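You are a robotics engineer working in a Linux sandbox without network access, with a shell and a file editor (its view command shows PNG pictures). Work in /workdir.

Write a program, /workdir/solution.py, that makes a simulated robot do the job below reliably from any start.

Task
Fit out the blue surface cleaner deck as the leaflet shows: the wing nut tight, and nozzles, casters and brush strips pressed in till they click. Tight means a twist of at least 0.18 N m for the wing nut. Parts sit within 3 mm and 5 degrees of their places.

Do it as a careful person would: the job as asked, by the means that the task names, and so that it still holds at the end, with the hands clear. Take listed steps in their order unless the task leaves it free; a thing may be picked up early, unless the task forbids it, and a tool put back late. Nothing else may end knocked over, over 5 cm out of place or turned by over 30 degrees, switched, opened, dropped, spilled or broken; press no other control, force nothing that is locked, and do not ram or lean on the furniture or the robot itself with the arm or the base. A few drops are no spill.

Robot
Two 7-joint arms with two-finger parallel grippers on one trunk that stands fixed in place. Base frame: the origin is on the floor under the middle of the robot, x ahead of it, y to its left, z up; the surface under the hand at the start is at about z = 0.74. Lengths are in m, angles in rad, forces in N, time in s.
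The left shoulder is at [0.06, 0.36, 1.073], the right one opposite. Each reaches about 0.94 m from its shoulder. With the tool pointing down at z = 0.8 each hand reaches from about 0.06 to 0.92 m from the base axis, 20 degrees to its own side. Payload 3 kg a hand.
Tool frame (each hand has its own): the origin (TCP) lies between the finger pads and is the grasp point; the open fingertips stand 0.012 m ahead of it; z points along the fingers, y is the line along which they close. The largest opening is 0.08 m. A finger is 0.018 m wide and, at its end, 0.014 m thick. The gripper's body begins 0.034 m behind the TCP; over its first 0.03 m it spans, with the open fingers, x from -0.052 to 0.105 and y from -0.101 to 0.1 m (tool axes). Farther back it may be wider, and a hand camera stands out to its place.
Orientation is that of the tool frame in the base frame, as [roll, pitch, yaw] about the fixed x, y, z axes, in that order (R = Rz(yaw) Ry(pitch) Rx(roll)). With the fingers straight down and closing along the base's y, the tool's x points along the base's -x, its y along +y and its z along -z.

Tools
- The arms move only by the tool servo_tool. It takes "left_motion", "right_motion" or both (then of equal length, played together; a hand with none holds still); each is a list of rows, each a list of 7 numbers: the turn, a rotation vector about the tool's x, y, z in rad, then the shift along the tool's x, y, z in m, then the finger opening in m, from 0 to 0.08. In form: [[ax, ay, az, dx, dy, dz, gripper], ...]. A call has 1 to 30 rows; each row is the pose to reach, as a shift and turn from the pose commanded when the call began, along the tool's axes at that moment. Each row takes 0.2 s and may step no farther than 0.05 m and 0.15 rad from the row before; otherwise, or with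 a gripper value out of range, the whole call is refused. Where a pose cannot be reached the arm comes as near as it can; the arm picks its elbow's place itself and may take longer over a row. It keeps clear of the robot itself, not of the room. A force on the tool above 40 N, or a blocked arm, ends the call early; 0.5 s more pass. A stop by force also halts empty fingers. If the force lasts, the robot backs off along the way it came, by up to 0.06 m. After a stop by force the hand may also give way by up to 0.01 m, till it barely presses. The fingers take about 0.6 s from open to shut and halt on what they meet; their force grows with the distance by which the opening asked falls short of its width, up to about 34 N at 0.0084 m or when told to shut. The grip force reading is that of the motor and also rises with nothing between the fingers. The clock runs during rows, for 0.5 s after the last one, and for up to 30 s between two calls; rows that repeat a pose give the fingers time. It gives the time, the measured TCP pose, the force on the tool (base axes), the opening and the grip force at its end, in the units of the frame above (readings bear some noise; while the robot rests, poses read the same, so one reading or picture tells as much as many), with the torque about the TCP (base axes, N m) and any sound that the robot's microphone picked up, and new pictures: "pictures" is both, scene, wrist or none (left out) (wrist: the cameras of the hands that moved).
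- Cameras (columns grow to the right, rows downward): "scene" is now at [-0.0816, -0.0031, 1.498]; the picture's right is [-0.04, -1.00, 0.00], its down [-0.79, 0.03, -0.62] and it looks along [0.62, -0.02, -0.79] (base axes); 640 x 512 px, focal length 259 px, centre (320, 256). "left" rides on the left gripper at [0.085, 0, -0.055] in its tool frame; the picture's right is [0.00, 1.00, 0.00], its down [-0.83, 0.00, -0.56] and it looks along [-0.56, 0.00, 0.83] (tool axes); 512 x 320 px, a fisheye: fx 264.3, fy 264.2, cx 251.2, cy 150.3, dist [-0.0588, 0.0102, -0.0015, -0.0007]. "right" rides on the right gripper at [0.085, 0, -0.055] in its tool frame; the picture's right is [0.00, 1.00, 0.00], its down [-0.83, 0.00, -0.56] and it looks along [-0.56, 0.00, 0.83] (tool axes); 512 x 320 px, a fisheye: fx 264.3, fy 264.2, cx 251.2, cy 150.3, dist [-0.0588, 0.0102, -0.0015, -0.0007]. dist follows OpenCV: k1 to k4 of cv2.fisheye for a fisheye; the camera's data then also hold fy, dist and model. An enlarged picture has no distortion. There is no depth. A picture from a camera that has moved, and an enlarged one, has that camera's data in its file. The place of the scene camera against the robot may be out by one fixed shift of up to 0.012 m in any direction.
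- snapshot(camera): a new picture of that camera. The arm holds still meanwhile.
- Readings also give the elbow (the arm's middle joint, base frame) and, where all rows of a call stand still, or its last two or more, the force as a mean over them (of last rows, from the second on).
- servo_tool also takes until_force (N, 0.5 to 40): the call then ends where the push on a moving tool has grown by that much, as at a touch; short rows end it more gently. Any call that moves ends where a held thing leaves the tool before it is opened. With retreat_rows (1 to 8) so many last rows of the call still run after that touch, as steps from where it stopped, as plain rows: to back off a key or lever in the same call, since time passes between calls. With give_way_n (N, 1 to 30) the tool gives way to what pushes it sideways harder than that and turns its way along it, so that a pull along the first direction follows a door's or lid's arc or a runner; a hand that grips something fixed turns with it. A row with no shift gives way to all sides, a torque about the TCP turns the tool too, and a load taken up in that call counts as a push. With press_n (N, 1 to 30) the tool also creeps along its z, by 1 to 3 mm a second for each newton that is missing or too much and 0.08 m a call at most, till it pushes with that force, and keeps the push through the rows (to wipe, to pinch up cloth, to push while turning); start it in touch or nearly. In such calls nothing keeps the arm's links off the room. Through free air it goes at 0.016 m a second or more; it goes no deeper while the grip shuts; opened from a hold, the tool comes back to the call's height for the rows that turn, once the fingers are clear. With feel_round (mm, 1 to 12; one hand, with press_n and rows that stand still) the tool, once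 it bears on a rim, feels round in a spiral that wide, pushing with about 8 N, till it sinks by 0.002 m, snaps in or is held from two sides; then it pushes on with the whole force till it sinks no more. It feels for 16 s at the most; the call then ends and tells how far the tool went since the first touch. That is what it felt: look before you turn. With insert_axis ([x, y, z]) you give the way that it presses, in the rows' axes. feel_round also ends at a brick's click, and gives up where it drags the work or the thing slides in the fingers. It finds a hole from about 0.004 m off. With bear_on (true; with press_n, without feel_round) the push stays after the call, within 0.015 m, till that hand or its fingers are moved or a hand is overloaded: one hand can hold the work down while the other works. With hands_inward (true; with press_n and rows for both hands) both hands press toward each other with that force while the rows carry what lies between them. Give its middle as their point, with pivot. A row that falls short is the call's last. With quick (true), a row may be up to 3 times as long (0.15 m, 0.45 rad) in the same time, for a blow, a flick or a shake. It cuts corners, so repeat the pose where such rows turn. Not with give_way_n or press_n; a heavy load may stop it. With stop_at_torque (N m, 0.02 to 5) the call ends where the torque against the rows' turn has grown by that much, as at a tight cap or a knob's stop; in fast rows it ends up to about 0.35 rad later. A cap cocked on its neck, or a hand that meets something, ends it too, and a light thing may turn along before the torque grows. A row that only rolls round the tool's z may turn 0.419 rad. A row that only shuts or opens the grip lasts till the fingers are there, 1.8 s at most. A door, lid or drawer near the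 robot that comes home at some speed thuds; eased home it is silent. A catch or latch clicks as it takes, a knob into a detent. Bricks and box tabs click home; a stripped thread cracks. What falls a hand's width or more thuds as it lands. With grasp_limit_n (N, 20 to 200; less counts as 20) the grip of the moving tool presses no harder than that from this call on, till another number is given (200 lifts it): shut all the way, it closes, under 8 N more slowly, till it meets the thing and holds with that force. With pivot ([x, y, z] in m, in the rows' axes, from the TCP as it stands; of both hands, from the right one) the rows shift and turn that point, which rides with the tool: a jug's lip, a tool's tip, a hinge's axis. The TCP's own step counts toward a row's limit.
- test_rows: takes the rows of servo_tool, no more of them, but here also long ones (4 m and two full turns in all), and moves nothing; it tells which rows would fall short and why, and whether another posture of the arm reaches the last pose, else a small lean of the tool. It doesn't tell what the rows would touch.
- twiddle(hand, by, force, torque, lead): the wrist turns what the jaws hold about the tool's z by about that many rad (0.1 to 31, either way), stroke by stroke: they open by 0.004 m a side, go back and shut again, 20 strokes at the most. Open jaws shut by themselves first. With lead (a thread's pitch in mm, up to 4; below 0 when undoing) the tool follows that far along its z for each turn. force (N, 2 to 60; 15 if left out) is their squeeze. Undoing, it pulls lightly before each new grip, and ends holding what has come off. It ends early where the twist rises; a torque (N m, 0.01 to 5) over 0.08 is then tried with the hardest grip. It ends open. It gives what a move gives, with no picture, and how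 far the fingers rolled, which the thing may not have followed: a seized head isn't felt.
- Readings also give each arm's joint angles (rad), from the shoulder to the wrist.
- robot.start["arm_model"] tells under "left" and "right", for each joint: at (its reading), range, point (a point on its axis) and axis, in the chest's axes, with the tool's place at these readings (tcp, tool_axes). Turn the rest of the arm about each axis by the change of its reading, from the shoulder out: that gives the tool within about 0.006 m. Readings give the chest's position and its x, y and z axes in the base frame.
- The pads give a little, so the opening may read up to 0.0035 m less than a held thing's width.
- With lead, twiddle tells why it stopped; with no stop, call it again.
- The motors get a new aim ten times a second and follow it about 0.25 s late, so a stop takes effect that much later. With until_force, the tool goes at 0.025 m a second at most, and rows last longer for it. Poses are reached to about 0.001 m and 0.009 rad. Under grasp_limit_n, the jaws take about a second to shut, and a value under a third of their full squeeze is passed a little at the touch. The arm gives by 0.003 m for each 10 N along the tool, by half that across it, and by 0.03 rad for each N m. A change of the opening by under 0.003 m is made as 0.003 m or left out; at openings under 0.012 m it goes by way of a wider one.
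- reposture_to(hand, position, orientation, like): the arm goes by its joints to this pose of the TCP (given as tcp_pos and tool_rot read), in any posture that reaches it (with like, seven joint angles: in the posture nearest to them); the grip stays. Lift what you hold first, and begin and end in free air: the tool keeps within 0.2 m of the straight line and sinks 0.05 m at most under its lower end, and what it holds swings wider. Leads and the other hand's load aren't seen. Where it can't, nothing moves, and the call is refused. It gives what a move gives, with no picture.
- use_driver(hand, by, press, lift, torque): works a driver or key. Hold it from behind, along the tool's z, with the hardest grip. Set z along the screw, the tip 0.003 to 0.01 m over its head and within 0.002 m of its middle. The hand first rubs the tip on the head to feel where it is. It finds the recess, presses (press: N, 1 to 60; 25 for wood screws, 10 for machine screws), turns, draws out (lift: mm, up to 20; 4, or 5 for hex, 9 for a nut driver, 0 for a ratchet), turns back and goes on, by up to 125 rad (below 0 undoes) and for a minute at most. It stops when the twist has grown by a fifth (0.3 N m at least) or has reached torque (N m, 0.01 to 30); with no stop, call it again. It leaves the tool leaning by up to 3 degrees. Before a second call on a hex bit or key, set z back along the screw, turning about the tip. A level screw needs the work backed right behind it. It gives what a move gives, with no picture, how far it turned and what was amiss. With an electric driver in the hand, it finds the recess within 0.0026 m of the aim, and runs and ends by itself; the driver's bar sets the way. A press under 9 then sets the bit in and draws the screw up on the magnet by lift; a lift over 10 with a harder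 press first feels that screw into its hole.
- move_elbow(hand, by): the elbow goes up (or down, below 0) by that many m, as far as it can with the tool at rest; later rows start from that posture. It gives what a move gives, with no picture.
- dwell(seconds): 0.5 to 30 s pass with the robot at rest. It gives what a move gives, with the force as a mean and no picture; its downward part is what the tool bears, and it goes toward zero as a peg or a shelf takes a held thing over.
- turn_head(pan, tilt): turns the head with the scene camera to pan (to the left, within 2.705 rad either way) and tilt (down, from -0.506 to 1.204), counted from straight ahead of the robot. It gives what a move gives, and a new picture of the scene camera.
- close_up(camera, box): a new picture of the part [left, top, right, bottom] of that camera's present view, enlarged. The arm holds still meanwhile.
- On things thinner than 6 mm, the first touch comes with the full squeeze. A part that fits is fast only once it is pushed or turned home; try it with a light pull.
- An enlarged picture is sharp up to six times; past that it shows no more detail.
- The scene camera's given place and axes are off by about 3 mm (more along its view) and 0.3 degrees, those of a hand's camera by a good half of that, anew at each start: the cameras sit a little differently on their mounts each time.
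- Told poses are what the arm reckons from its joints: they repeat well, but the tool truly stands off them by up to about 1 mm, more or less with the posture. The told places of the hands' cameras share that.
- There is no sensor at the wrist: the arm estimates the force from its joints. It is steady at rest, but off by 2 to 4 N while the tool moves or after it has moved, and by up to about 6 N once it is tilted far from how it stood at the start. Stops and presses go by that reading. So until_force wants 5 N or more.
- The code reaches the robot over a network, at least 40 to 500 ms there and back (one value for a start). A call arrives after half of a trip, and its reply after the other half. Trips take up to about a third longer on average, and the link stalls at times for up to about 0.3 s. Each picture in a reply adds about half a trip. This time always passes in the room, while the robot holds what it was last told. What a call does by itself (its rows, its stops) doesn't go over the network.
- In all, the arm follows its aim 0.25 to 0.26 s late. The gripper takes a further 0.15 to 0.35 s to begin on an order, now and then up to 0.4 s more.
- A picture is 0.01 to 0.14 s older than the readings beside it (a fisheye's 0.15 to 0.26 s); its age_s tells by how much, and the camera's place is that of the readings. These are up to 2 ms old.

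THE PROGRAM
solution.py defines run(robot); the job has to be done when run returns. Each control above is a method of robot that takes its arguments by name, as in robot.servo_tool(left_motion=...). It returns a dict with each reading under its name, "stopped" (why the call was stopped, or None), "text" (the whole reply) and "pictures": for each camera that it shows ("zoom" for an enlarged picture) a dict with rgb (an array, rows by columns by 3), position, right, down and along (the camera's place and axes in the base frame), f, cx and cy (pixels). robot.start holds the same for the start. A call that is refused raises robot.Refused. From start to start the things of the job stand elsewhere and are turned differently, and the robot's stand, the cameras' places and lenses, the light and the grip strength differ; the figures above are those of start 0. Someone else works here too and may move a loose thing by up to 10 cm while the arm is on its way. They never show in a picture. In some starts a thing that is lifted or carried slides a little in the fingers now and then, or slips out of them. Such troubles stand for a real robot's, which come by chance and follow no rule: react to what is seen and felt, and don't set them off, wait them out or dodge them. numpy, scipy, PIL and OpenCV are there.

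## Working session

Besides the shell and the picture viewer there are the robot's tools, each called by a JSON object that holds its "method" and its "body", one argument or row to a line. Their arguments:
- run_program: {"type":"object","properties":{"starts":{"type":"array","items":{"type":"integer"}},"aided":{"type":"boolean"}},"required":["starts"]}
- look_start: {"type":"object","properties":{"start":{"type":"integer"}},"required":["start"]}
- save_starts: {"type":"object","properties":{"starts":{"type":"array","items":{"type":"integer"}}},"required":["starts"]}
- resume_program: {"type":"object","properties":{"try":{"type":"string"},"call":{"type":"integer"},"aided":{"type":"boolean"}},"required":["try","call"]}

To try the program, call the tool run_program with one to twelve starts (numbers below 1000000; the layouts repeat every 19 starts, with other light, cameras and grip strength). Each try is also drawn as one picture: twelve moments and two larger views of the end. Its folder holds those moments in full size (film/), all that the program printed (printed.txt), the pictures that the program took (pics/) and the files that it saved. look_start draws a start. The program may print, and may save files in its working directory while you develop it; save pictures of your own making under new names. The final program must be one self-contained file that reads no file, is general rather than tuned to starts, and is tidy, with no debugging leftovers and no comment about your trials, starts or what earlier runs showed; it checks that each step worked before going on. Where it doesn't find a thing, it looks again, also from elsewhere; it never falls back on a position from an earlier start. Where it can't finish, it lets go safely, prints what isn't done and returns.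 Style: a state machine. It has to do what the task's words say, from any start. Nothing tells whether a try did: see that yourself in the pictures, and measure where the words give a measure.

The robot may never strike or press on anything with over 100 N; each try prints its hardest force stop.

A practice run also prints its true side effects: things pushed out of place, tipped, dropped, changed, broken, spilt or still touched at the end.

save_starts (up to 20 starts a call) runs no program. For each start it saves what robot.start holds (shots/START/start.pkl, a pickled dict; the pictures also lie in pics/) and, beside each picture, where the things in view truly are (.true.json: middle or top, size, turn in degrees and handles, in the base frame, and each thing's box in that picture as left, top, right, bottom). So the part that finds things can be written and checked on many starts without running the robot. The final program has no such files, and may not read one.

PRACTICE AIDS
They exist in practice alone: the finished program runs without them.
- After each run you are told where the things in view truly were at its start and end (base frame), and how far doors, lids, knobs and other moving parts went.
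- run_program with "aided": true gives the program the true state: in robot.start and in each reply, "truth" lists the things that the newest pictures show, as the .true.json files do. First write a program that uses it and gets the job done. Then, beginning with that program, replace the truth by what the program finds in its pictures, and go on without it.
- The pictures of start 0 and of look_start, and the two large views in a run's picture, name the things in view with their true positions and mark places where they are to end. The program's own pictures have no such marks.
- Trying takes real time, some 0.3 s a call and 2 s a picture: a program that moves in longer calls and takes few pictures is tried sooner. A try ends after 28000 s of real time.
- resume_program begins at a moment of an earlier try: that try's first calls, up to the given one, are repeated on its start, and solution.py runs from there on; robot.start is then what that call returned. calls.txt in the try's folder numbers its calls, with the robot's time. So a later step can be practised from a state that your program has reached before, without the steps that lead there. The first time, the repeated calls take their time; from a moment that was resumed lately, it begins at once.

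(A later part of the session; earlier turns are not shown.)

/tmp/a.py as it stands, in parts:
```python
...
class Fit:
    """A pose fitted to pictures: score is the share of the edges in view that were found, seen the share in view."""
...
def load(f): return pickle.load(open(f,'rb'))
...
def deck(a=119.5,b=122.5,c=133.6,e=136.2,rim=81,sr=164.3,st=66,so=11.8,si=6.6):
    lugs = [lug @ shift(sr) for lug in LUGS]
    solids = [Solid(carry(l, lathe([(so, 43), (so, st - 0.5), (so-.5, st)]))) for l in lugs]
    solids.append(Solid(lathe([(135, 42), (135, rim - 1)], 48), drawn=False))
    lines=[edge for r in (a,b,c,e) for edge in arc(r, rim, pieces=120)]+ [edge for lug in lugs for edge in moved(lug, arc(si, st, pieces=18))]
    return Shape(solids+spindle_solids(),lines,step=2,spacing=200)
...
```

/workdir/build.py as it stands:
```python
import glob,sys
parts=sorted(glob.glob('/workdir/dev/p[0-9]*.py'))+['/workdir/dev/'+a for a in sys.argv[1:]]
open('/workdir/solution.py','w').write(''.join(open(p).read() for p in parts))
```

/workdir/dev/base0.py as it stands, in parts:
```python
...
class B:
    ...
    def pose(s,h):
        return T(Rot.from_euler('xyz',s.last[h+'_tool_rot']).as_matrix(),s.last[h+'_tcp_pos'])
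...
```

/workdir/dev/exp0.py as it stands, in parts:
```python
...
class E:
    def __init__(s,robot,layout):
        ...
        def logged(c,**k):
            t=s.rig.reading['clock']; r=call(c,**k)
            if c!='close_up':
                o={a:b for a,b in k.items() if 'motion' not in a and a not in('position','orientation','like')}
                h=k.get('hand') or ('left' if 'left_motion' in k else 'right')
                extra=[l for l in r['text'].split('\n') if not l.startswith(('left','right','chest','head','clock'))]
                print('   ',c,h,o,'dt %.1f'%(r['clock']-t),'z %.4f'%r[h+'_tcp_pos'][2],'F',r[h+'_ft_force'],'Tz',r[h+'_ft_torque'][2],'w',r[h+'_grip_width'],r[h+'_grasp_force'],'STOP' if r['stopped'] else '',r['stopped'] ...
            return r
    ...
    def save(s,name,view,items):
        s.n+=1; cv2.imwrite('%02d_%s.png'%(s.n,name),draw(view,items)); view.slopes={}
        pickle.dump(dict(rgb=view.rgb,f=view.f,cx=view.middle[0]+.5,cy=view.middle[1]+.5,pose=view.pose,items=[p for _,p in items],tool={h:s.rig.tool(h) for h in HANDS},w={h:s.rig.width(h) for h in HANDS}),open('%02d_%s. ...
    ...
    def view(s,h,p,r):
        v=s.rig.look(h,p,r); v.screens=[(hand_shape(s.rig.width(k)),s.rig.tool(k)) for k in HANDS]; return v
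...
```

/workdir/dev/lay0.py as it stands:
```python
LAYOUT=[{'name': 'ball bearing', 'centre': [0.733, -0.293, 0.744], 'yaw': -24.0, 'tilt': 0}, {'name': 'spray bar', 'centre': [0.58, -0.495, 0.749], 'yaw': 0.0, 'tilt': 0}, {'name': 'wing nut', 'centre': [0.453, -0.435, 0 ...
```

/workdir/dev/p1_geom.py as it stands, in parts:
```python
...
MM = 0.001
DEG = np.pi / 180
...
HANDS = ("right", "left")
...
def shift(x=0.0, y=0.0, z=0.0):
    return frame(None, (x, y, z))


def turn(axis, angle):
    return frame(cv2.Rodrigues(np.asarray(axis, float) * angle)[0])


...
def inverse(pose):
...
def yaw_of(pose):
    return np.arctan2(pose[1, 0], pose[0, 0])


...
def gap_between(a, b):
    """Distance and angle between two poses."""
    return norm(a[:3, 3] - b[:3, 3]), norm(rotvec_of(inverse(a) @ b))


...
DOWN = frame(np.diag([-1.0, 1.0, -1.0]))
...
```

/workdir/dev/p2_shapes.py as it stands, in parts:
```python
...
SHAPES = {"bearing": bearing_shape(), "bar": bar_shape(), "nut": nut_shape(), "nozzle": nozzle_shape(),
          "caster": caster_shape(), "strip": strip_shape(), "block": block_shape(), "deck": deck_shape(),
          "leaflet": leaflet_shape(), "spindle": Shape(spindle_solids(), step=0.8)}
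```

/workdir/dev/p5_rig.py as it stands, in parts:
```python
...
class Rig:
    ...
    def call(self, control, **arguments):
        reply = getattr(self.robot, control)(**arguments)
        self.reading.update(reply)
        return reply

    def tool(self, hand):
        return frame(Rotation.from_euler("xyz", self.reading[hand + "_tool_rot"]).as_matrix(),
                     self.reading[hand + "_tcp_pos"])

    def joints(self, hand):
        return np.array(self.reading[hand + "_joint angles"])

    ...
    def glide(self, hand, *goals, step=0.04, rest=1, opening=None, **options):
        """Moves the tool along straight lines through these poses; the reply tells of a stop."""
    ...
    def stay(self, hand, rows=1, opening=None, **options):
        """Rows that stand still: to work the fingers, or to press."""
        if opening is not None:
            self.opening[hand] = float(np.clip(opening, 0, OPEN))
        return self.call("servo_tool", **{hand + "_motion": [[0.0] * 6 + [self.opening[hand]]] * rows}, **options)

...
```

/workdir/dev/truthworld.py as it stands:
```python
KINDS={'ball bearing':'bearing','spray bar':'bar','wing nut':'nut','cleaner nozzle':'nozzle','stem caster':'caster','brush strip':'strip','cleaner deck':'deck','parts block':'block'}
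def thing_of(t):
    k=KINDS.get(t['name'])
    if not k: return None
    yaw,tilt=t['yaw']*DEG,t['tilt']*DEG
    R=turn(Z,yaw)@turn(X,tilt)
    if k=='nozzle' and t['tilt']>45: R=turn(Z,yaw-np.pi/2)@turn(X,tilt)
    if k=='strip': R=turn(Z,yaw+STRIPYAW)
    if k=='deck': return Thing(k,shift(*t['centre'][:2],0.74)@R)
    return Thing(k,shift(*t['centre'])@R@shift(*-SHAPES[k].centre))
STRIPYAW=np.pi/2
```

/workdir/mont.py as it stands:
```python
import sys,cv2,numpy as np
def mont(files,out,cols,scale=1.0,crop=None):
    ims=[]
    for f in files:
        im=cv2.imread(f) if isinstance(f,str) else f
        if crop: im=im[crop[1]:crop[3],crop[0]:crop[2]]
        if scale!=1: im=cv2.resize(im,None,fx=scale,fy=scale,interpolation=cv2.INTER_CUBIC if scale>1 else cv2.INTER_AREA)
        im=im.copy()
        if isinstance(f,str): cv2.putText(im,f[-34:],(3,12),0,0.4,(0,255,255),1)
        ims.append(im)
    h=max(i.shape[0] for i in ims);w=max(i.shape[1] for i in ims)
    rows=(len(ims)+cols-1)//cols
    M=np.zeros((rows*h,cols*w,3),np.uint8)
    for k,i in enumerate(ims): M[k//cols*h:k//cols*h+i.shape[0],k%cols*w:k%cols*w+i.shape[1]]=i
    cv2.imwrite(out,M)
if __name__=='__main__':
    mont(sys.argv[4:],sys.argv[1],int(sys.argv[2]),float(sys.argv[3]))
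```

```bash
cd /workdir; cut -c1-200 runs/013_start3/printed.txt | sed -n '14,95p'; python mont.py v/a.png 5 0.62 runs/013_start3/[01]*.png
```

```text
      at [ 0.5838 -0.1534  0.0975]
    servo_tool right {} dt 1.3 z 0.7527 F [-0.5, 2.1, 1.0] Tz 0.03 w 0.0304 33.8   []
    servo_tool right {} dt 1.8 z 0.8133 F [-1.1, 1.0, 0.3] Tz -0.09 w 0.0304 34.2   []
  in hand held score 0.83 shift [ 0.511  -0.4036 -0.8099] rot [-0.0339  0.6392  0.1272]
SEAT right tilt 0.9135334779942981 x [-0.2546 -0.9669 -0.014 ]
    servo_tool right {} dt 1.9 z 0.9698 F [-0.8, 0.1, 1.1] Tz -0.08 w 0.0304 33.9   []
    reposture_to right {'hand': 'right'} dt 2.4 z 0.9700 F [-0.8, 1.5, -1.3] Tz 0.0 w 0.0304 34.1   []
      dq max 1.13 got-like [-0.0045 -0.0004  0.0032 -0.0032  0.0028  0.0039  0.0009] err (np.float64(0.0005168908168904376), np.float64(0.006218739002682425))
    servo_tool right {} dt 1.4 z 0.8555 F [-1.2, 2.9, -0.4] Tz -0.01 w 0.0304 33.7   []
      hover q-like [-0.0104  0.0016  0.0088 -0.0035 -0.0124  0.0002  0.0065]
  in hand over score 0.88 shift [-0.182  -0.0104  0.1509] rot [ 0.0328 -0.0899  0.1457]
  target 0.90 [0.0154 0.2731 0.4726]
    servo_tool right {} dt 2.0 z 0.8439 F [-1.5, 0.5, -0.7] Tz -0.06 w 0.0304 33.7   []
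   part over seat [-0.0694  0.1733 39.9206] [-0.2347 -0.0135 -0.0801]
    servo_tool right {'until_force': 8} dt 2.6 z 0.8047 F [-0.2, 1.7, -0.7] Tz 0.08 w 0.0304 33.9 STOP stopped in row 3 (right hand): the force on the tool changed by as much as was asked; the command
   part over seat [ 0.0818 -0.1233  0.7219] [ 0.3703 -0.2613  0.5575]
    servo_tool right {'press_n': 10} dt 2.2 z 0.8047 F [-3.3, 0.3, 8.3] Tz 0.08 w 0.0304 34.1   []
   part over seat [ 0.0882 -0.1462  0.7221] [ 0.2597 -0.2926  0.4411]
    servo_tool right {} dt 2.1 z 0.8047 F [0.1, 2.3, -1.1] Tz 0.08 w 0.0422 0.2   []
    servo_tool right {} dt 1.7 z 0.8603 F [-1.9, 0.4, -1.7] Tz -0.12 w 0.0422 0.0   []
  left at 0.88 [ 0.0279 -0.2671  0.8265] [-0.0753  0.1573  0.1237]
PICK bar 26 cost 0.00014584490832775083 t 0.27142906188964844 0.011501550674438477
   right tilt 0.0 spot [0.    0.    0.008] x [-1.  0.  0.] open 0.042
    servo_tool right {} dt 2.0 z 0.9697 F [-0.1, 1.6, 0.5] Tz -0.04 w 0.0422 0.1   []
    reposture_to right {'hand': 'right'} dt 2.0 z 0.9699 F [0.5, 1.8, 0.5] Tz -0.01 w 0.0422 0.1   []
      dq max 0.63 got-like [ 0.0296  0.0013 -0.0308 -0.003   0.007   0.005  -0.0023] err (np.float64(0.0006480740698407489), np.float64(0.0064703863848945085))
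    servo_tool right {} dt 1.6 z 0.8138 F [-1.8, -0.2, 0.6] Tz 0.09 w 0.0422 0.2   []
      hover q-like [ 0.0322  0.0034 -0.0288 -0.0071  0.0296  0.0029 -0.0208]
  fit score 0.73 [-0.5009  0.3854  0.5138] [-0.1259 -0.1047  0.1502]
    servo_tool right {} dt 1.9 z 0.7740 F [-0.2, 2.1, -1.0] Tz 0.01 w 0.0422 0.1   []
    servo_tool right {'until_force': 10} dt 1.6 z 0.7536 F [0.0, 2.4, 0.1] Tz -0.01 w 0.0422 0.1   []
      at [0.4896 0.4058 0.0982]
    servo_tool right {} dt 1.3 z 0.7536 F [0.1, 2.1, 0.1] Tz -0.03 w 0.0257 34.1   []
    servo_tool right {} dt 1.6 z 0.8137 F [-0.3, 1.2, -1.5] Tz -0.08 w 0.0257 33.7   []
  in hand held score 0.81 shift [-0.8704  0.3529 -0.1932] rot [-0.1703  0.4514 -0.0219]
SEAT right tilt 0.34961522043349436 x [-0.0034 -1.     -0.006 ]
    servo_tool right {} dt 2.0 z 0.9699 F [-0.7, 0.9, -1.5] Tz -0.05 w 0.0257 34.3   []
    reposture_to right {'hand': 'right'} dt 2.0 z 0.9695 F [1.0, 1.0, -1.7] Tz 0.01 w 0.0257 33.5   []
      dq max 0.87 got-like [-0.0595  0.0013  0.0628 -0.0011 -0.0132 -0.0001  0.0122] err (np.float64(0.0009567643138765736), np.float64(0.0039917775106529775))
    servo_tool right {} dt 1.4 z 0.8575 F [1.8, 0.6, -1.0] Tz 0.07 w 0.0257 33.4   []
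      hover q-like [-0.0178  0.0003  0.0161 -0.0003 -0.0111  0.002   0.0047]
  in hand over score 0.75 shift [ 0.3263  0.0075 -0.2534] rot [-0.0901 -0.2444  0.0013]
  target 0.76 [ 0.0039 -0.1115  0.4339]
    servo_tool right {} dt 1.9 z 0.8452 F [1.1, 0.8, -2.2] Tz 0.0 w 0.0257 34.0   []
   part over seat [-0.4977  0.2473 31.1325] [ 0.0023 -0.1841 -0.0999]
    servo_tool right {'until_force': 8} dt 2.2 z 0.8145 F [-0.9, 0.4, 3.6] Tz -0.07 w 0.0257 34.7   []
   part over seat [ 0.6022 -0.6432  0.4326] [ 0.07   -0.1845 -0.2143]
    servo_tool right {'press_n': 10} dt 2.2 z 0.8145 F [-3.5, -0.7, 8.3] Tz -0.04 w 0.0257 34.1   []
   part over seat [ 0.5896 -0.7536  0.4315] [ 0.0131 -0.1269 -0.0999]
    servo_tool right {} dt 2.1 z 0.8146 F [1.2, 1.4, -0.8] Tz -0.07 w 0.0359 0.1   []
    servo_tool right {} dt 1.7 z 0.8699 F [-0.3, 2.7, -2.8] Tz -0.13 w 0.0359 0.1   []
  left at 0.75 [ 0.2747 -0.2373 -0.104 ] [ 0.5876 -0.2444 -0.1274]
PICK nut 26 cost 2.634380451924694 t 0.3717172145843506 1.2394311428070068
   right tilt 22.500000000000004 spot [0.   0.   0.01] x [-0.8924 -0.2391 -0.3827] open 0.056
    servo_tool right {} dt 3.3 z 0.9702 F [-1.2, 1.4, -1.6] Tz -0.14 w 0.0359 0.0   []
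    reposture_to right {'hand': 'right'} dt 2.4 z 0.9701 F [-0.3, 3.3, -0.2] Tz -0.06 w 0.0359 0.0   []
      dq max 0.91 got-like [ 0.0436  0.0048 -0.0468  0.0049 -0.0281 -0.0174  0.0179] err (np.float64(0.0006510084355579561), np.float64(0.0037051787105310953))
    servo_tool right {} dt 1.7 z 0.8110 F [-0.1, 1.0, -1.8] Tz 0.07 w 0.0359 0.0   []
      hover q-like [-0.0882  0.003   0.0888 -0.0053  0.0082 -0.0189 -0.0176]
  fit score 0.86 [-0.0032  0.4723  0.4023] [-0.1402  0.3303  0.1692]
    servo_tool right {} dt 1.9 z 0.7737 F [-0.7, 1.4, -1.0] Tz 0.01 w 0.0559 0.0   []
    servo_tool right {'until_force': 10} dt 1.6 z 0.7558 F [1.0, 2.5, -0.1] Tz 0.09 w 0.0559 0.1   []
      at [ 0.4091  0.6841 -0.5515]
    servo_tool right {} dt 1.7 z 0.7559 F [1.0, 2.2, 0.0] Tz 0.09 w 0.0385 33.6   []
    servo_tool right {} dt 1.7 z 0.8105 F [-0.3, 2.4, -2.0] Tz -0.06 w 0.0385 34.0   []
  in hand held score 0.75 shift [ 0.2031  0.3008 -1.0529] rot [0.2567 0.0286 1.0718]
HANDOVER right z [-0.0011  0.9897 -0.1433] taker z [ 0.001 -0.512 -0.859] spot [0.    0.    0.008] room 0.0030117778852581977 taker in part [[-1.  0.  0.]
 [ 0.  1.  0.]
 [ 0.  0. -1.]]
    servo_tool right {} dt 2.1 z 0.9696 F [0.0, 1.8, -1.5] Tz -0.08 w 0.0385 34.2   []
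    reposture_to right {'hand': 'right'} dt 3.4 z 0.9849 F [0.6, 3.1, -0.7] Tz 0.26 w 0.0385 34.1   []
      dq max 1.53 got-like [-0.0728 -0.0008  0.0726 -0.0008 -0.0058 -0.0067 -0.0016] err (np.float64(0.00023559823233704617), np.float64(0.003556423683321881))
  in hand giver score 0.80 shift [ 0.2645  0.1022 -0.2491] rot [-0.1478  0.1222 -0.6569]
    reposture_to left {'hand': 'left'} dt 4.6 z 1.0375 F [0.0, -0.4, 0.3] Tz -0.03 w 0.0801 0.0   []
      dq max 2.56 got-like [-0.0666  0.0009  0.0665  0.0013  0.0151  0.0013 -0.0139] err (np.float64(0.0007279902463934729), np.float64(0.0037067429946051303))
  taker sees 0.83 [-0.2365  0.8824  1.1804] [0.3238 0.413  0.2506]
    servo_tool left {} dt 1.6 z 1.0133 F [-1.1, 0.7, 0.2] Tz 0.04 w 0.0273 0.0   []
    servo_tool left {'until_force': 10} dt 2.1 z 0.9867 F [0.1, 1.3, -0.1] Tz 0.0 w 0.0273 0.1   []
      at [ 0.3794 -0.0513  0.4541]
    servo_tool left {} dt 1.2 z 0.9867 F [-0.5, 1.4, 0.0] Tz 0.06 w 0.0139 33.9   []
   giver force [-1.   2.7 -0.3]
    servo_tool right {} dt 1.1 z 0.9848 F [-1.0, 2.7, 0.1] Tz 0.07 w 0.0495 0.1   []
```

View /workdir/v/a.png

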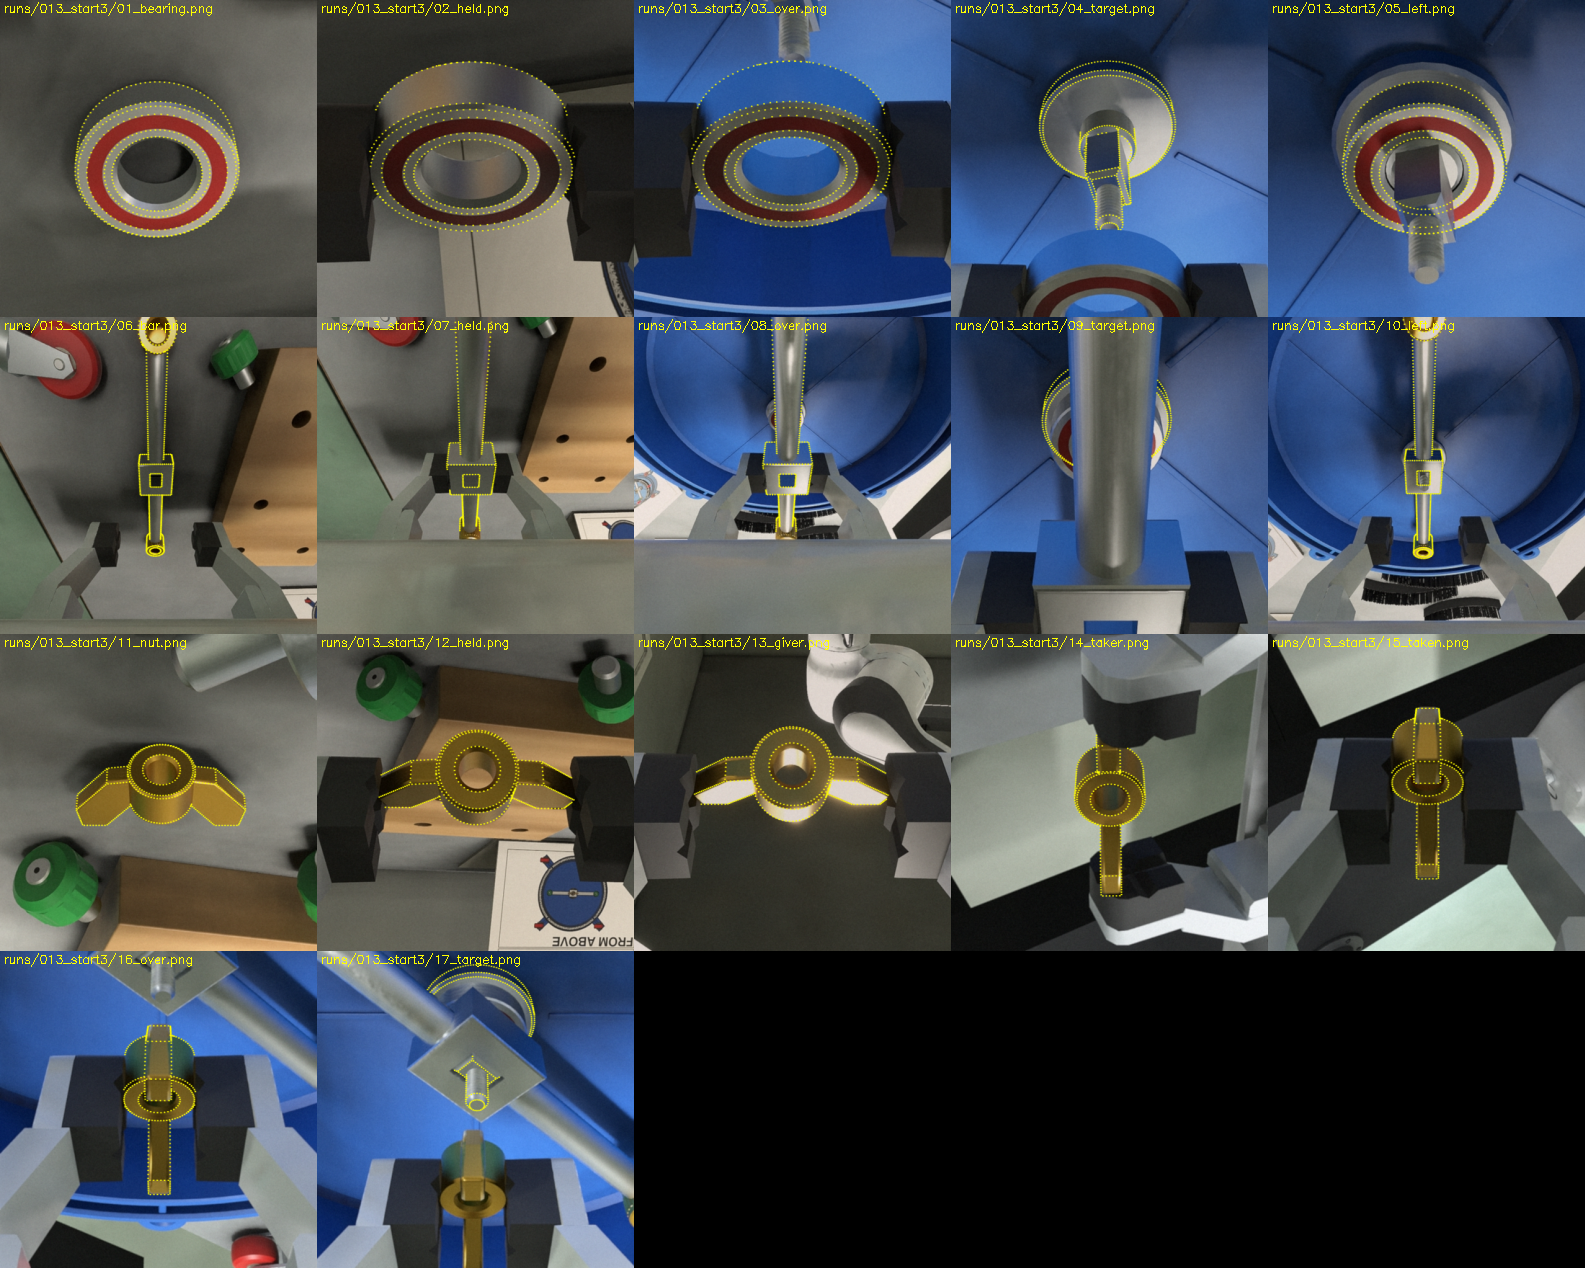

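```bash
cd /workdir; python - <<'E'
import pickle
st=pickle.load(open('/workdir/shots/3/start.pkl','rb'))
import numpy as np
am=st['arm_model']
lens={h:{k:(v.tolist() if hasattr(v,'tolist') else v) for k,v in st['pictures'][h].items() if k!='rgb'} for h in('left','right')}
keys=[k for k in st if k not in('pictures','text')]
base={k:(st[k].tolist() if hasattr(st[k],'tolist') else st[k]) for k in keys}
open('/workdir/dev/resume3.py','w').write('''
BASE=%r
LENS=%r
def resumed(robot):
    now=robot.start
    if 'arm_model' in now and now['clock']<0.01: return E(robot,LAYOUT)
    class R:
        start=dict(BASE,pictures={h:dict(LENS[h],rgb=np.zeros((320,512,3))) for h in LENS})
        def __getattr__(s,n): return getattr(robot,n)
    print('start keys',list(now))
    s=E(R(),LAYOUT); s.rig.reading.update(now)
    s.rig.mount['right'][:3,3]+=np.array([-1.7279,-3.5721,-0.6192])*MM; s.rig.mount['left'][:3,3]+=np.array([1.0695,1.0045,-0.8693])*MM
    for h in HANDS: s.rig.opening[h]=0 if now[h+'_grasp_force']>10 else min(.08,now[h+'_grip_width'])
    return s
'''%(base,lens))
E
cat > dev/exp1.py <<'E'

def run(robot):
    s=resumed(robot); rig=s.rig; h='left'
    def roll(a,n,**k):
        rows=[[0,0,a*(i+1)/n,0,0,0,rig.opening[h]] for i in range(n)]
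        r=rig.call('servo_tool',left_motion=rows,**k); print('     j7',rig.joints(h)[6],r['text'].split('\n')[-1],rig.reading[h+'_tcp_pos'])
    rig.stay(h,5,press_n=5)
    for k in range(4): roll(np.pi/4,3,press_n=5,stop_at_torque=0.3)
    rig.stay(h,opening=0.052)
    v=s.view(h,s.deck.pose[:3,3]+[0,0,.09],.035); s.save('n',v,[])
    roll(-np.pi,8)
    rig.stay(h,opening=0)
    for k in range(2): roll(np.pi/2,5,press_n=5,stop_at_torque=0.3)
    rig.stay(h,opening=0.052)
    roll(-np.pi/2,4)
    r=rig.call('twiddle',hand=h,by=12,torque=0.25,lead=1.25); print(r['text'])
    v=s.view(h,s.deck.pose[:3,3]+[0,0,.09],.035); s.save('n',v,[])
E
python build.py truthworld.py lay0.py exp0.py resume3.py exp1.py; tail -3 runs/013_start3/calls.txt
```

```text
69 101.3 s close_up
70 102.8 s servo_tool
71 104.2 s servo_tool
```

{"method": "resume_program", "body": {
  "try": "013_start3",
  "call": 71
}}

```text
start 3: the program ran to its end; ended at 177 s after 15 calls; force stops 1, the hardest at 40 N; side effects: none; picture: runs/014_start3/film.png
truly, at the start (base frame, m): ball bearing middle [0.733, -0.293, 0.744], turned -24.0 degrees; spray bar middle [0.58, -0.495, 0.749], turned 0.0 degrees; wing nut middle [0.453, -0.435, 0.747], turned 105.0 degrees; cleaner nozzle middle [0.475, -0.378, 0.75], turned -148.0 degrees; cleaner nozzle middle [0.502, -0.449, 0.75], turned 41.0 degrees; stem caster middle [0.456, -0.296, 0.753], turned -1.0 degrees; stem caster middle [0.411, -0.316, 0.753], turned 157.0 degrees; stem caster middle [0.381, -0.425, 0.753], turned -135.0 degrees; stem caster middle [0.495, -0.558, 0.753], turned 154.0 degrees; brush strip middle [0.557, 0.061, 0.758], turned -4.0 degrees; brush strip middle [0.544, 0.131, 0.758], turned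 1.0 degrees; brush strip middle [0.59, 0.203, 0.758], turned 6.0 degrees; brush strip middle [0.483, 0.307, 0.758], turned -163.0 degrees; parts block middle [0.595, -0.375, 0.751], turned -90.0 degrees; cleaner deck middle [0.565, -0.12, 0.79], turned -90.0 degrees; new piston middle [0.53, 0.415, 0.772], turned -90.0 degrees
truly, at the end (base frame, m): ball bearing middle [0.566, -0.119, 0.796], turned 61.0 degrees; spray bar middle [0.566, -0.119, 0.81], turned 90.0 degrees; wing nut middle [0.565, -0.119, 0.83], turned -64.0 degrees; cleaner nozzle middle [0.475, -0.378, 0.75], turned -148.0 degrees; cleaner nozzle middle [0.502, -0.449, 0.75], turned 41.0 degrees; stem caster middle [0.456, -0.296, 0.753], turned -1.0 degrees; stem caster middle [0.411, -0.316, 0.753], turned 157.0 degrees; stem caster middle [0.381, -0.425, 0.753], turned -135.0 degrees; stem caster middle [0.495, -0.558, 0.753], turned 154.0 degrees; brush strip middle [0.557, 0.061, 0.758], turned -4.0 degrees; brush strip middle [0.544, 0.131, 0.758], turned 1.0 degrees; brush strip middle [0.59, 0.203, 0.758], turned 6.0 degrees; brush strip middle [0.483, 0.307, 0.758], turned -163.0 degrees; cleaner deck middle [0.565, -0.119, 0.79], turned -90.0 degrees; parts block middle [0.595, -0.375, 0.751], turned -90.0 degrees; leaflet middle [0.878, -0.098, 0.873], turned -87.0 degrees
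ed its limit at 40 N (the readings are from after the stop); the commanded pose is now the measured one [0.5654, -0.1196, 0.8408]
    servo_tool left {} dt 1.2 z 0.8401 F [-0.7, -0.4, -0.2] Tz 0.04 w 0.0517 0.0   ['stops so far: 1, the hardest at 40 N']
    servo_tool left {} dt 2.5 z 0.8402 F [-1.8, 0.2, -1.6] Tz -0.18 w 0.0517 0.0   ['stops so far: 1, the hardest at 40 N']
     j7 -0.763 stops so far: 1, the hardest at 40 N [0.5661, -0.1192, 0.8402]
    servo_tool left {} dt 1.4 z 0.8403 F [-3.5, -0.4, -2.1] Tz -0.01 w 0.0139 33.7   ['stops so far: 1, the hardest at 40 N']
    servo_tool left {'press_n': 5, 'stop_at_torque': 0.3} dt 1.7 z 0.8404 F [-4.8, 0.2, 3.7] Tz -0.02 w 0.0139 33.8   ['stops so far: 1, the hardest at 40 N']
     j7 -2.197 stops so far: 1, the hardest at 40 N [0.5664, -0.1199, 0.8404]
    servo_tool left {'press_n': 5, 'stop_at_torque': 0.3} dt 1.8 z 0.8404 F [-2.4, -0.6, 2.5] Tz 0.01 w 0.0139 33.9   ['stops so far: 1, the hardest at 40 N']
     j7 -3.662 stops so far: 1, the hardest at 40 N [0.5659, -0.1203, 0.8404]
    servo_tool left {} dt 1.2 z 0.8382 F [-0.8, 0.3, -1.2] Tz 0.04 w 0.0517 0.1   ['stops so far: 1, the hardest at 40 N']
    servo_tool left {} dt 1.5 z 0.8377 F [-0.8, -0.3, -0.2] Tz -0.11 w 0.0517 0.0   ['stops so far: 1, the hardest at 40 N']
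     j7 -2.173 stops so far: 1, the hardest at 40 N [0.5658, -0.1193, 0.8377]
    twiddle left {'hand': 'left', 'by': 12, 'torque': 0.25, 'lead': 1.25} dt 54.6 z 0.8385 F [2.5, -1.6, -1.1] Tz -0.05 w 0.0598 0.1   ['stops so far: 1, the hardest at 40 N', 'fingers rolled: 12.008', 'strokes: 5']
clock: 176.6
left_tcp_pos: [0.5658, -0.1196, 0.8385]
left_tool_rot: [-3.136, 0.005, 0.435]
left_ft_force: [2.5, -1.6, -1.1]
left_mean force: [2.55, -1.72, -1.3]
left_ft_torque: [0.24, 0.27, -0.05]
left_grip_width: 0.0598
left_grasp_force: 0.1
left_joint angles: [0.34, 0.826, 0.511, 1.564, -0.48, 0.887, -1.682]
left_elbow: [0.3119, 0.228, 1.2339]
right_tcp_pos: [0.3801, -0.5496, 1.0799]
right_tool_rot: [3.14, 0.0, 3.14]
right_ft_force: [-1.1, 2.3, 0.0]
right_mean force: [-1.12, 2.36, -0.1]
right_ft_torque: [-0.19, -0.12, -0.03]
right_grip_width: 0.0495
right_grasp_force: 0.0
right_joint angles: [-0.492, -0.555, -0.04, 2.59, -0.021, 1.108, -0.515]
right_elbow: [-0.0269, -0.3169, 1.385]
chest position: [0.0001, -0.0001, 1.0731]
chest axes: [[1.0, 0.0, 0.0], [0.0, 1.0, 0.0], [0.0, 0.0, 1.0]]
head pan, tilt: [-0.131, 0.855]
stops so far: 1, the hardest at 40 N
fingers rolled: 12.008
strokes: 5
```

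```bash
cd /workdir; cut -c1-330 runs/014_start3/printed.txt | head -14; python mont.py v/a.png 2 1 runs/014_start3/0*.png
```

```text
start keys ['stopped', 'text', 'clock', 'left_tcp_pos', 'left_tool_rot', 'left_ft_force', 'left_ft_torque', 'left_grip_width', 'left_grasp_force', 'left_joint angles', 'left_elbow', 'right_tcp_pos', 'right_tool_rot', 'right_ft_force', 'right_ft_torque', 'right_grip_width', 'right_grasp_force', 'right_joint angles', 'right_elbow'
    servo_tool left {'press_n': 5} dt 1.7 z 0.8406 F [-1.1, -0.4, 4.8] Tz 0.17 w 0.0139 33.1   []
    servo_tool left {'press_n': 5, 'stop_at_torque': 0.3} dt 1.3 z 0.8406 F [-1.4, -0.1, 6.3] Tz 0.02 w 0.0139 33.7   []
     j7 -2.138 head pan, tilt: [-0.131, 0.855] [0.5658, -0.12, 0.8406]
    servo_tool left {'press_n': 5, 'stop_at_torque': 0.3} dt 1.2 z 0.8407 F [-2.1, 0.1, 5.9] Tz 0.1 w 0.0139 34.1   []
     j7 -2.847 head pan, tilt: [-0.131, 0.855] [0.5658, -0.1201, 0.8407]
    servo_tool left {'press_n': 5, 'stop_at_torque': 0.3} dt 1.3 z 0.8407 F [-3.0, 1.1, 3.8] Tz -0.04 w 0.0139 34.1   []
     j7 -3.578 head pan, tilt: [-0.131, 0.855] [0.5657, -0.1202, 0.8407]
    servo_tool left {'press_n': 5, 'stop_at_torque': 0.3} dt 1.0 z 0.8408 F [-2.6, -0.6, 2.1] Tz 0.03 w 0.0139 33.6 STOP stopped in row 2 (left hand): the force on the tool passed its limit at 40 N (the readings are from after the stop); the commanded pose is now the measured one ['stops so far: 1, the hardest at 40 N', 'stopped
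     j7 -3.663 stopped in row 2 (left hand): the force on the tool passed its limit at 40 N (the readings are from after the stop); the commanded pose is now the measured one [0.5654, -0.1196, 0.8408]
    servo_tool left {} dt 1.2 z 0.8401 F [-0.7, -0.4, -0.2] Tz 0.04 w 0.0517 0.0   ['stops so far: 1, the hardest at 40 N']
    servo_tool left {} dt 2.5 z 0.8402 F [-1.8, 0.2, -1.6] Tz -0.18 w 0.0517 0.0   ['stops so far: 1, the hardest at 40 N']
     j7 -0.763 stops so far: 1, the hardest at 40 N [0.5661, -0.1192, 0.8402]
    servo_tool left {} dt 1.4 z 0.8403 F [-3.5, -0.4, -2.1] Tz -0.01 w 0.0139 33.7   ['stops so far: 1, the hardest at 40 N']
```

View /workdir/v/a.png

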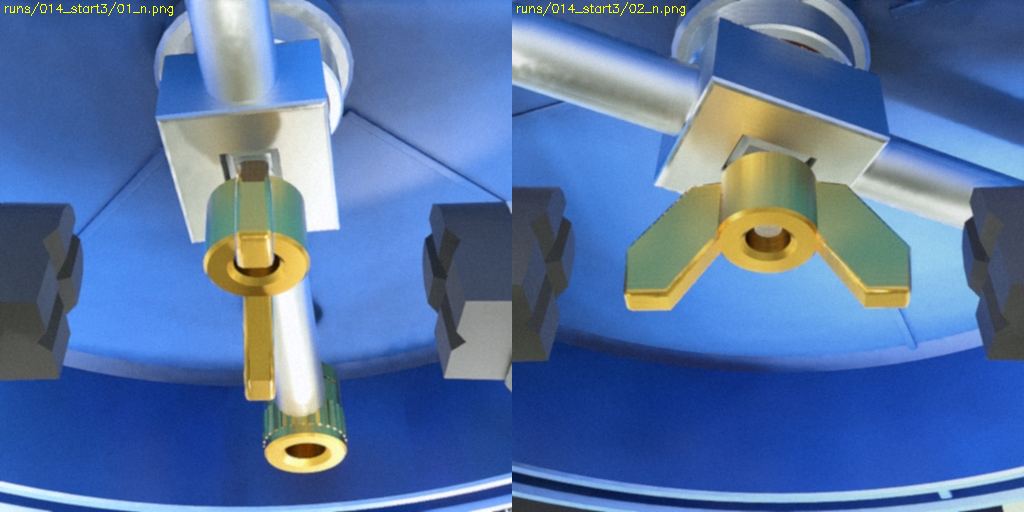

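```bash
cd /workdir; cat > dev/exp1.py <<'E'

def nut_look(s,h):
    best=None; seat=s.deck.pose@shift(z=.077)
    v=s.view(h,s.deck.pose[:3,3]+[0,0,.09],.035)
    for a in range(0,180,15):
      for z in (0,.003,.006):
        f=Fit(SHAPES['nut'],seat@shift(z=z)@turn(Z,a*DEG),[v],[.01,.01,.2,.0005,.0005,.003],(3,1.5,.7))
        if not best or f.score>best.score: best=f
    d=inverse(seat)@best.pose; print('NUT %.2f'%best.score,d[:3,3]/MM,yaw_of(best.pose)/DEG); s.save('n',v,[(SHAPES['nut'],best.pose)])
def run(robot):
    s=resumed(robot); rig=s.rig; h='left'
    nut_look(s,h)
    for k in range(4):
        r=rig.call('twiddle',hand=h,by=2*np.pi,torque=0.3,lead=1.25); print(r['text'].split('head pan')[1],rig.joints(h)[6],yaw_of(rig.tool(h))/DEG)
        nut_look(s,h)
E
python build.py truthworld.py lay0.py exp0.py resume3.py exp1.py; tail -2 runs/014_start3/calls.txt
```

```text
85 176.6 s twiddle
86 176.8 s close_up
```

{"method": "resume_program", "body": {
  "try": "014_start3",
  "call": 86
}}

```text
start 3: the program ran to its end; ended at 302 s after 9 calls; force stops 1, the hardest at 40 N; side effects: sc nut is still touched; picture: runs/015_start3/film.png
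truly, at the start (base frame, m): ball bearing middle [0.733, -0.293, 0.744], turned -24.0 degrees; spray bar middle [0.58, -0.495, 0.749], turned 0.0 degrees; wing nut middle [0.453, -0.435, 0.747], turned 105.0 degrees; cleaner nozzle middle [0.475, -0.378, 0.75], turned -148.0 degrees; cleaner nozzle middle [0.502, -0.449, 0.75], turned 41.0 degrees; stem caster middle [0.456, -0.296, 0.753], turned -1.0 degrees; stem caster middle [0.411, -0.316, 0.753], turned 157.0 degrees; stem caster middle [0.381, -0.425, 0.753], turned -135.0 degrees; stem caster middle [0.495, -0.558, 0.753], turned 154.0 degrees; brush strip middle [0.557, 0.061, 0.758], turned -4.0 degrees; brush strip middle [0.544, 0.131, 0.758], turned 1.0 degrees; brush strip middle [0.59, 0.203, 0.758], turned 6.0 degrees; brush strip middle [0.483, 0.307, 0.758], turned -163.0 degrees; parts block middle [0.595, -0.375, 0.751], turned -90.0 degrees; cleaner deck middle [0.565, -0.12, 0.79], turned -90.0 degrees; new piston middle [0.53, 0.415, 0.772], turned -90.0 degrees
truly, at the end (base frame, m): ball bearing middle [0.565, -0.119, 0.796], turned 61.0 degrees; spray bar middle [0.565, -0.119, 0.81], turned 90.0 degrees; wing nut middle [0.565, -0.119, 0.827], turned -136.0 degrees; cleaner nozzle middle [0.475, -0.378, 0.75], turned -148.0 degrees; cleaner nozzle middle [0.502, -0.449, 0.75], turned 41.0 degrees; stem caster middle [0.456, -0.296, 0.753], turned -1.0 degrees; stem caster middle [0.411, -0.316, 0.753], turned 157.0 degrees; stem caster middle [0.381, -0.425, 0.753], turned -135.0 degrees; stem caster middle [0.495, -0.558, 0.753], turned 154.0 degrees; brush strip middle [0.557, 0.061, 0.758], turned -4.0 degrees; brush strip middle [0.544, 0.131, 0.758], turned 1.0 degrees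; brush strip middle [0.59, 0.203, 0.758], turned 6.0 degrees; brush strip middle [0.483, 0.307, 0.758], turned -163.0 degrees; cleaner deck middle [0.565, -0.119, 0.79], turned -90.0 degrees; parts block middle [0.595, -0.375, 0.751], turned -90.0 degrees; leaflet middle [0.878, -0.098, 0.873], turned -87.0 degrees
start keys ['stopped', 'text', 'clock', 'left_tcp_pos', 'left_tool_rot', 'left_ft_force', 'left_ft_torque', 'left_grip_width', 'left_grasp_force', 'left_joint angles', 'left_elbow', 'right_tcp_pos', 'right_tool_rot', 'right_ft_force', 'right_ft_torque', 'right_grip_width', 'right_grasp_force', 'right_joint angles', 'right_elbow', 'chest position', 'chest axes', 'head pan, tilt', 'stops so far', '2.62 times; it has an f, cx and cy of its own', 'pictures', 'arm_model']
NUT 0.86 [0.0609 0.1371 4.042 ] -63.29045887000498
    twiddle left {'hand': 'left', 'by': 6.283185307179586, 'torque': 0.3, 'lead': 1.25} dt 31.5 z 0.8390 F [-1.5, 0.8, 1.0] Tz 0.04 w 0.059 0.0   ['stops so far: 1, the hardest at 40 N', 'fingers rolled: 6.283', 'strokes: 4']
, tilt: [-0.131, 0.855]
stops so far: 1, the hardest at 40 N
fingers rolled: 6.283
strokes: 4 -1.693 25.09555142673006
NUT 0.85 [ 0.0598 -0.1422  3.1129] -62.65752839541454
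    twiddle left {'hand': 'left', 'by': 6.283185307179586, 'torque': 0.3, 'lead': 1.25} dt 31.5 z 0.8386 F [-1.0, -0.4, -0.3] Tz 0.11 w 0.059 0.1   ['stops so far: 1, the hardest at 40 N', 'fingers rolled: 6.283', 'strokes: 4']
, tilt: [-0.131, 0.855]
stops so far: 1, the hardest at 40 N
fingers rolled: 6.283
strokes: 4 -1.705 24.40800207257307
NUT 0.85 [-0.1722 -0.1408  2.0828] -62.939095039488734
    twiddle left {'hand': 'left', 'by': 6.283185307179586, 'torque': 0.3, 'lead': 1.25} dt 31.1 z 0.8375 F [-1.0, -2.3, 0.5] Tz 0.04 w 0.0598 0.0   ['stops so far: 1, the hardest at 40 N', 'fingers rolled: 6.283', 'strokes: 4']
, tilt: [-0.131, 0.855]
stops so far: 1, the hardest at 40 N
fingers rolled: 6.283
strokes: 4 -1.712 23.892340056955327
NUT 0.85 [-0.4075 -0.1241  0.8143] -63.52407465286132
    twiddle left {'hand': 'left', 'by': 6.283185307179586, 'torque': 0.3, 'lead': 1.25} dt 30.5 z 0.8342 F [-3.0, 1.4, 2.4] Tz 0.15 w 0.0139 34.1 STOP the grip shut on nothing ['stops so far: 1, the hardest at 40 N', 'fingers rolled: 1.798', 'strokes: 3', 'stopped: the grip shut on nothing']
, tilt: [-0.131, 0.855]
stops so far: 1, the hardest at 40 N
fingers rolled: 1.798
strokes: 3
stopped: the grip shut on nothing -0.983 69.49978054936886
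NUT 0.74 [-0.0317  0.3523  0.7071] 43.649366045238594
```

```bash
cd /workdir; python - <<'E'
s=open('dev/exp1.py').read()
s=s[:s.index('def run')].replace("; s.save('n',v,[(SHAPES['nut'],best.pose)])","; s.save('n',v,[(SHAPES['nut'],best.pose)]); return best.pose")+'''def run(robot):
    s=resumed(robot); rig=s.rig; h='left'
    P=nut_look(s,h)
    # tip grip, aligned
    T=rig.tool(h); G=[P@turn(Z,a)@shift(z=.0175)@DOWN@turn(Z,np.pi/2) for a in(0,np.pi)]; G=min(G,key=lambda g:gap_between(g,T)[1])
    rig.glide(h,G,opening=0.052); print('j7',rig.joints(h)[6]); rig.stay(h,opening=0)
    for k in range(16):
        a=0.2 if k<6 else 0.08
        r=rig.call('servo_tool',left_motion=[[0,0,a/2,0,0,0,0],[0,0,a,0,0,0,0],[0,0,a,0,0,0,0]]); print('      yaw %.1f'%(yaw_of(rig.tool(h))/DEG),rig.reading['left_ft_torque'])
    rig.stay(h,opening=.052); nut_look(s,h)
'''
open('dev/exp1.py','w').write(s)
E
python build.py truthworld.py lay0.py exp0.py resume3.py exp1.py; tail -6 runs/015_start3/calls.txt
```

```text
90 239.8 s twiddle
91 239.9 s close_up
92 270.9 s twiddle
93 271.0 s close_up
94 301.4 s twiddle
95 301.5 s close_up
```

{"method": "resume_program", "body": {
  "try": "015_start3",
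  "call": 93
}}

```text
start 3: the program ran to its end; ended at 296 s after 21 calls; force stops 0; side effects: none; picture: runs/016_start3/film.png
truly, at the start (base frame, m): ball bearing middle [0.733, -0.293, 0.744], turned -24.0 degrees; spray bar middle [0.58, -0.495, 0.749], turned 0.0 degrees; wing nut middle [0.453, -0.435, 0.747], turned 105.0 degrees; cleaner nozzle middle [0.475, -0.378, 0.75], turned -148.0 degrees; cleaner nozzle middle [0.502, -0.449, 0.75], turned 41.0 degrees; stem caster middle [0.456, -0.296, 0.753], turned -1.0 degrees; stem caster middle [0.411, -0.316, 0.753], turned 157.0 degrees; stem caster middle [0.381, -0.425, 0.753], turned -135.0 degrees; stem caster middle [0.495, -0.558, 0.753], turned 154.0 degrees; brush strip middle [0.557, 0.061, 0.758], turned -4.0 degrees; brush strip middle [0.544, 0.131, 0.758], turned 1.0 degrees; brush strip middle [0.59, 0.203, 0.758], turned 6.0 degrees; brush strip middle [0.483, 0.307, 0.758], turned -163.0 degrees; parts block middle [0.595, -0.375, 0.751], turned -90.0 degrees; cleaner deck middle [0.565, -0.12, 0.79], turned -90.0 degrees; new piston middle [0.53, 0.415, 0.772], turned -90.0 degrees
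truly, at the end (base frame, m): ball bearing middle [0.565, -0.119, 0.796], turned 60.0 degrees; spray bar middle [0.565, -0.119, 0.81], turned 90.0 degrees; wing nut middle [0.565, -0.119, 0.827], turned -173.0 degrees; cleaner nozzle middle [0.475, -0.378, 0.75], turned -148.0 degrees; cleaner nozzle middle [0.502, -0.449, 0.75], turned 41.0 degrees; stem caster middle [0.456, -0.296, 0.753], turned -1.0 degrees; stem caster middle [0.411, -0.316, 0.753], turned 157.0 degrees; stem caster middle [0.381, -0.425, 0.753], turned -135.0 degrees; stem caster middle [0.495, -0.558, 0.753], turned 154.0 degrees; brush strip middle [0.557, 0.061, 0.758], turned -4.0 degrees; brush strip middle [0.544, 0.131, 0.758], turned 1.0 degrees; brush strip middle [0.59, 0.203, 0.758], turned 6.0 degrees; brush strip middle [0.483, 0.307, 0.758], turned -163.0 degrees; cleaner deck middle [0.565, -0.119, 0.79], turned -90.0 degrees; parts block middle [0.595, -0.375, 0.751], turned -90.0 degrees; leaflet middle [0.878, -0.098, 0.873], turned -87.0 degrees
, -1.4, -0.7] Tz -0.08 w 0.0385 34.3   ['stops so far: 1, the hardest at 40 N']
      yaw 3.7 [0.38, -0.05, -0.08]
    servo_tool left {} dt 1.2 z 0.8355 F [1.2, -1.1, -0.5] Tz 0.0 w 0.0385 33.6   ['stops so far: 1, the hardest at 40 N']
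      yaw -7.7 [0.17, 0.12, 0.0]
    servo_tool left {} dt 1.3 z 0.8355 F [-1.5, 3.4, 1.0] Tz -0.01 w 0.0385 33.8   ['stops so far: 1, the hardest at 40 N']
      yaw -19.4 [0.28, 0.0, -0.01]
    servo_tool left {} dt 1.2 z 0.8355 F [1.2, 3.8, 0.9] Tz 0.0 w 0.0385 33.4   ['stops so far: 1, the hardest at 40 N']
      yaw -30.9 [0.08, 0.1, 0.0]
    servo_tool left {} dt 1.3 z 0.8355 F [-0.1, 3.2, 1.7] Tz -0.01 w 0.0385 33.5   ['stops so far: 1, the hardest at 40 N']
      yaw -42.1 [0.1, 0.02, -0.01]
    servo_tool left {} dt 1.2 z 0.8354 F [-1.4, 3.6, 2.2] Tz 0.08 w 0.0385 33.6   ['stops so far: 1, the hardest at 40 N']
      yaw -47.0 [0.02, -0.02, 0.08]
    servo_tool left {} dt 1.2 z 0.8354 F [-1.5, 3.3, 0.9] Tz 0.03 w 0.0385 33.7   ['stops so far: 1, the hardest at 40 N']
      yaw -51.1 [0.07, -0.13, 0.03]
    servo_tool left {} dt 1.3 z 0.8354 F [-1.1, 4.1, 1.2] Tz 0.07 w 0.0385 33.6   ['stops so far: 1, the hardest at 40 N']
      yaw -55.6 [0.06, -0.09, 0.07]
    servo_tool left {} dt 1.2 z 0.8354 F [-1.1, 2.9, 2.0] Tz 0.06 w 0.0385 33.9   ['stops so far: 1, the hardest at 40 N']
      yaw -60.2 [0.2, -0.05, 0.06]
    servo_tool left {} dt 1.3 z 0.8354 F [-1.7, 4.2, 1.7] Tz 0.13 w 0.0385 33.4   ['stops so far: 1, the hardest at 40 N']
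      yaw -65.1 [0.15, -0.2, 0.13]
    servo_tool left {} dt 1.2 z 0.8354 F [-2.1, 3.6, 2.4] Tz 0.28 w 0.0385 33.0   ['stops so far: 1, the hardest at 40 N']
      yaw -69.4 [0.17, -0.02, 0.28]
    servo_tool left {} dt 1.2 z 0.8354 F [-0.5, 0.8, 1.3] Tz 0.16 w 0.0385 34.2   ['stops so far: 1, the hardest at 40 N']
      yaw -73.9 [0.28, -0.24, 0.16]
    servo_tool left {} dt 1.3 z 0.8354 F [0.9, 1.6, 0.2] Tz 0.3 w 0.0385 33.1   ['stops so far: 1, the hardest at 40 N']
      yaw -78.4 [0.2, -0.14, 0.3]
    servo_tool left {} dt 1.2 z 0.8354 F [1.7, 1.4, 0.7] Tz 0.35 w 0.0385 33.9   ['stops so far: 1, the hardest at 40 N']
      yaw -82.7 [0.3, -0.21, 0.35]
    servo_tool left {} dt 1.3 z 0.8355 F [1.9, 1.4, 0.2] Tz 0.26 w 0.0385 34.1   ['stops so far: 1, the hardest at 40 N']
      yaw -87.2 [0.07, 0.07, 0.26]
    servo_tool left {} dt 1.2 z 0.8358 F [0.8, -1.0, -0.7] Tz -0.14 w 0.0515 0.1   ['stops so far: 1, the hardest at 40 N']
NUT 0.76 [-0.7444  0.9172  1.9125] 6.385184687567435
```

```bash
cd /workdir; python - <<'E'
s=open('dev/exp1.py').read()
s=s[:s.index('def run')]+'''def run(robot):
    s=resumed(robot); rig=s.rig; h='left'
    T=rig.tool(h); rig.glide(h,T@turn(Z,-np.pi)); print('j7',rig.joints(h)[6]); rig.stay(h,opening=0)
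    for k in range(14):
        a=0.2
        r=rig.call('servo_tool',left_motion=[[0,0,a*i/4,0,0,0,0] for i in(1,2,3,4,4,4)]); print('      yaw %.1f'%(yaw_of(rig.tool(h))/DEG),rig.reading['left_ft_torque'])
        if r['stopped']: break
    rig.stay(h,opening=.052); nut_look(s,h)
'''
open('dev/exp1.py','w').write(s)
s=open('dev/exp0.py').read()
s=s.replace("'chest','head','clock')","'chest','head','clock','stops so','stopped in')").replace("r['stopped'] or ''","(r['stopped'] or '')[:110]")
open('dev/exp0.py','w').write(s)
s=open('dev/resume3.py').read()
s=s.replace("    print('start keys',list(now))\n","")
open('dev/resume3.py','w').write(s)
E
python build.py truthworld.py lay0.py exp0.py resume3.py exp1.py; tail -2 runs/016_start3/calls.txt
```

```text
113 296.2 s servo_tool
114 296.4 s close_up
```

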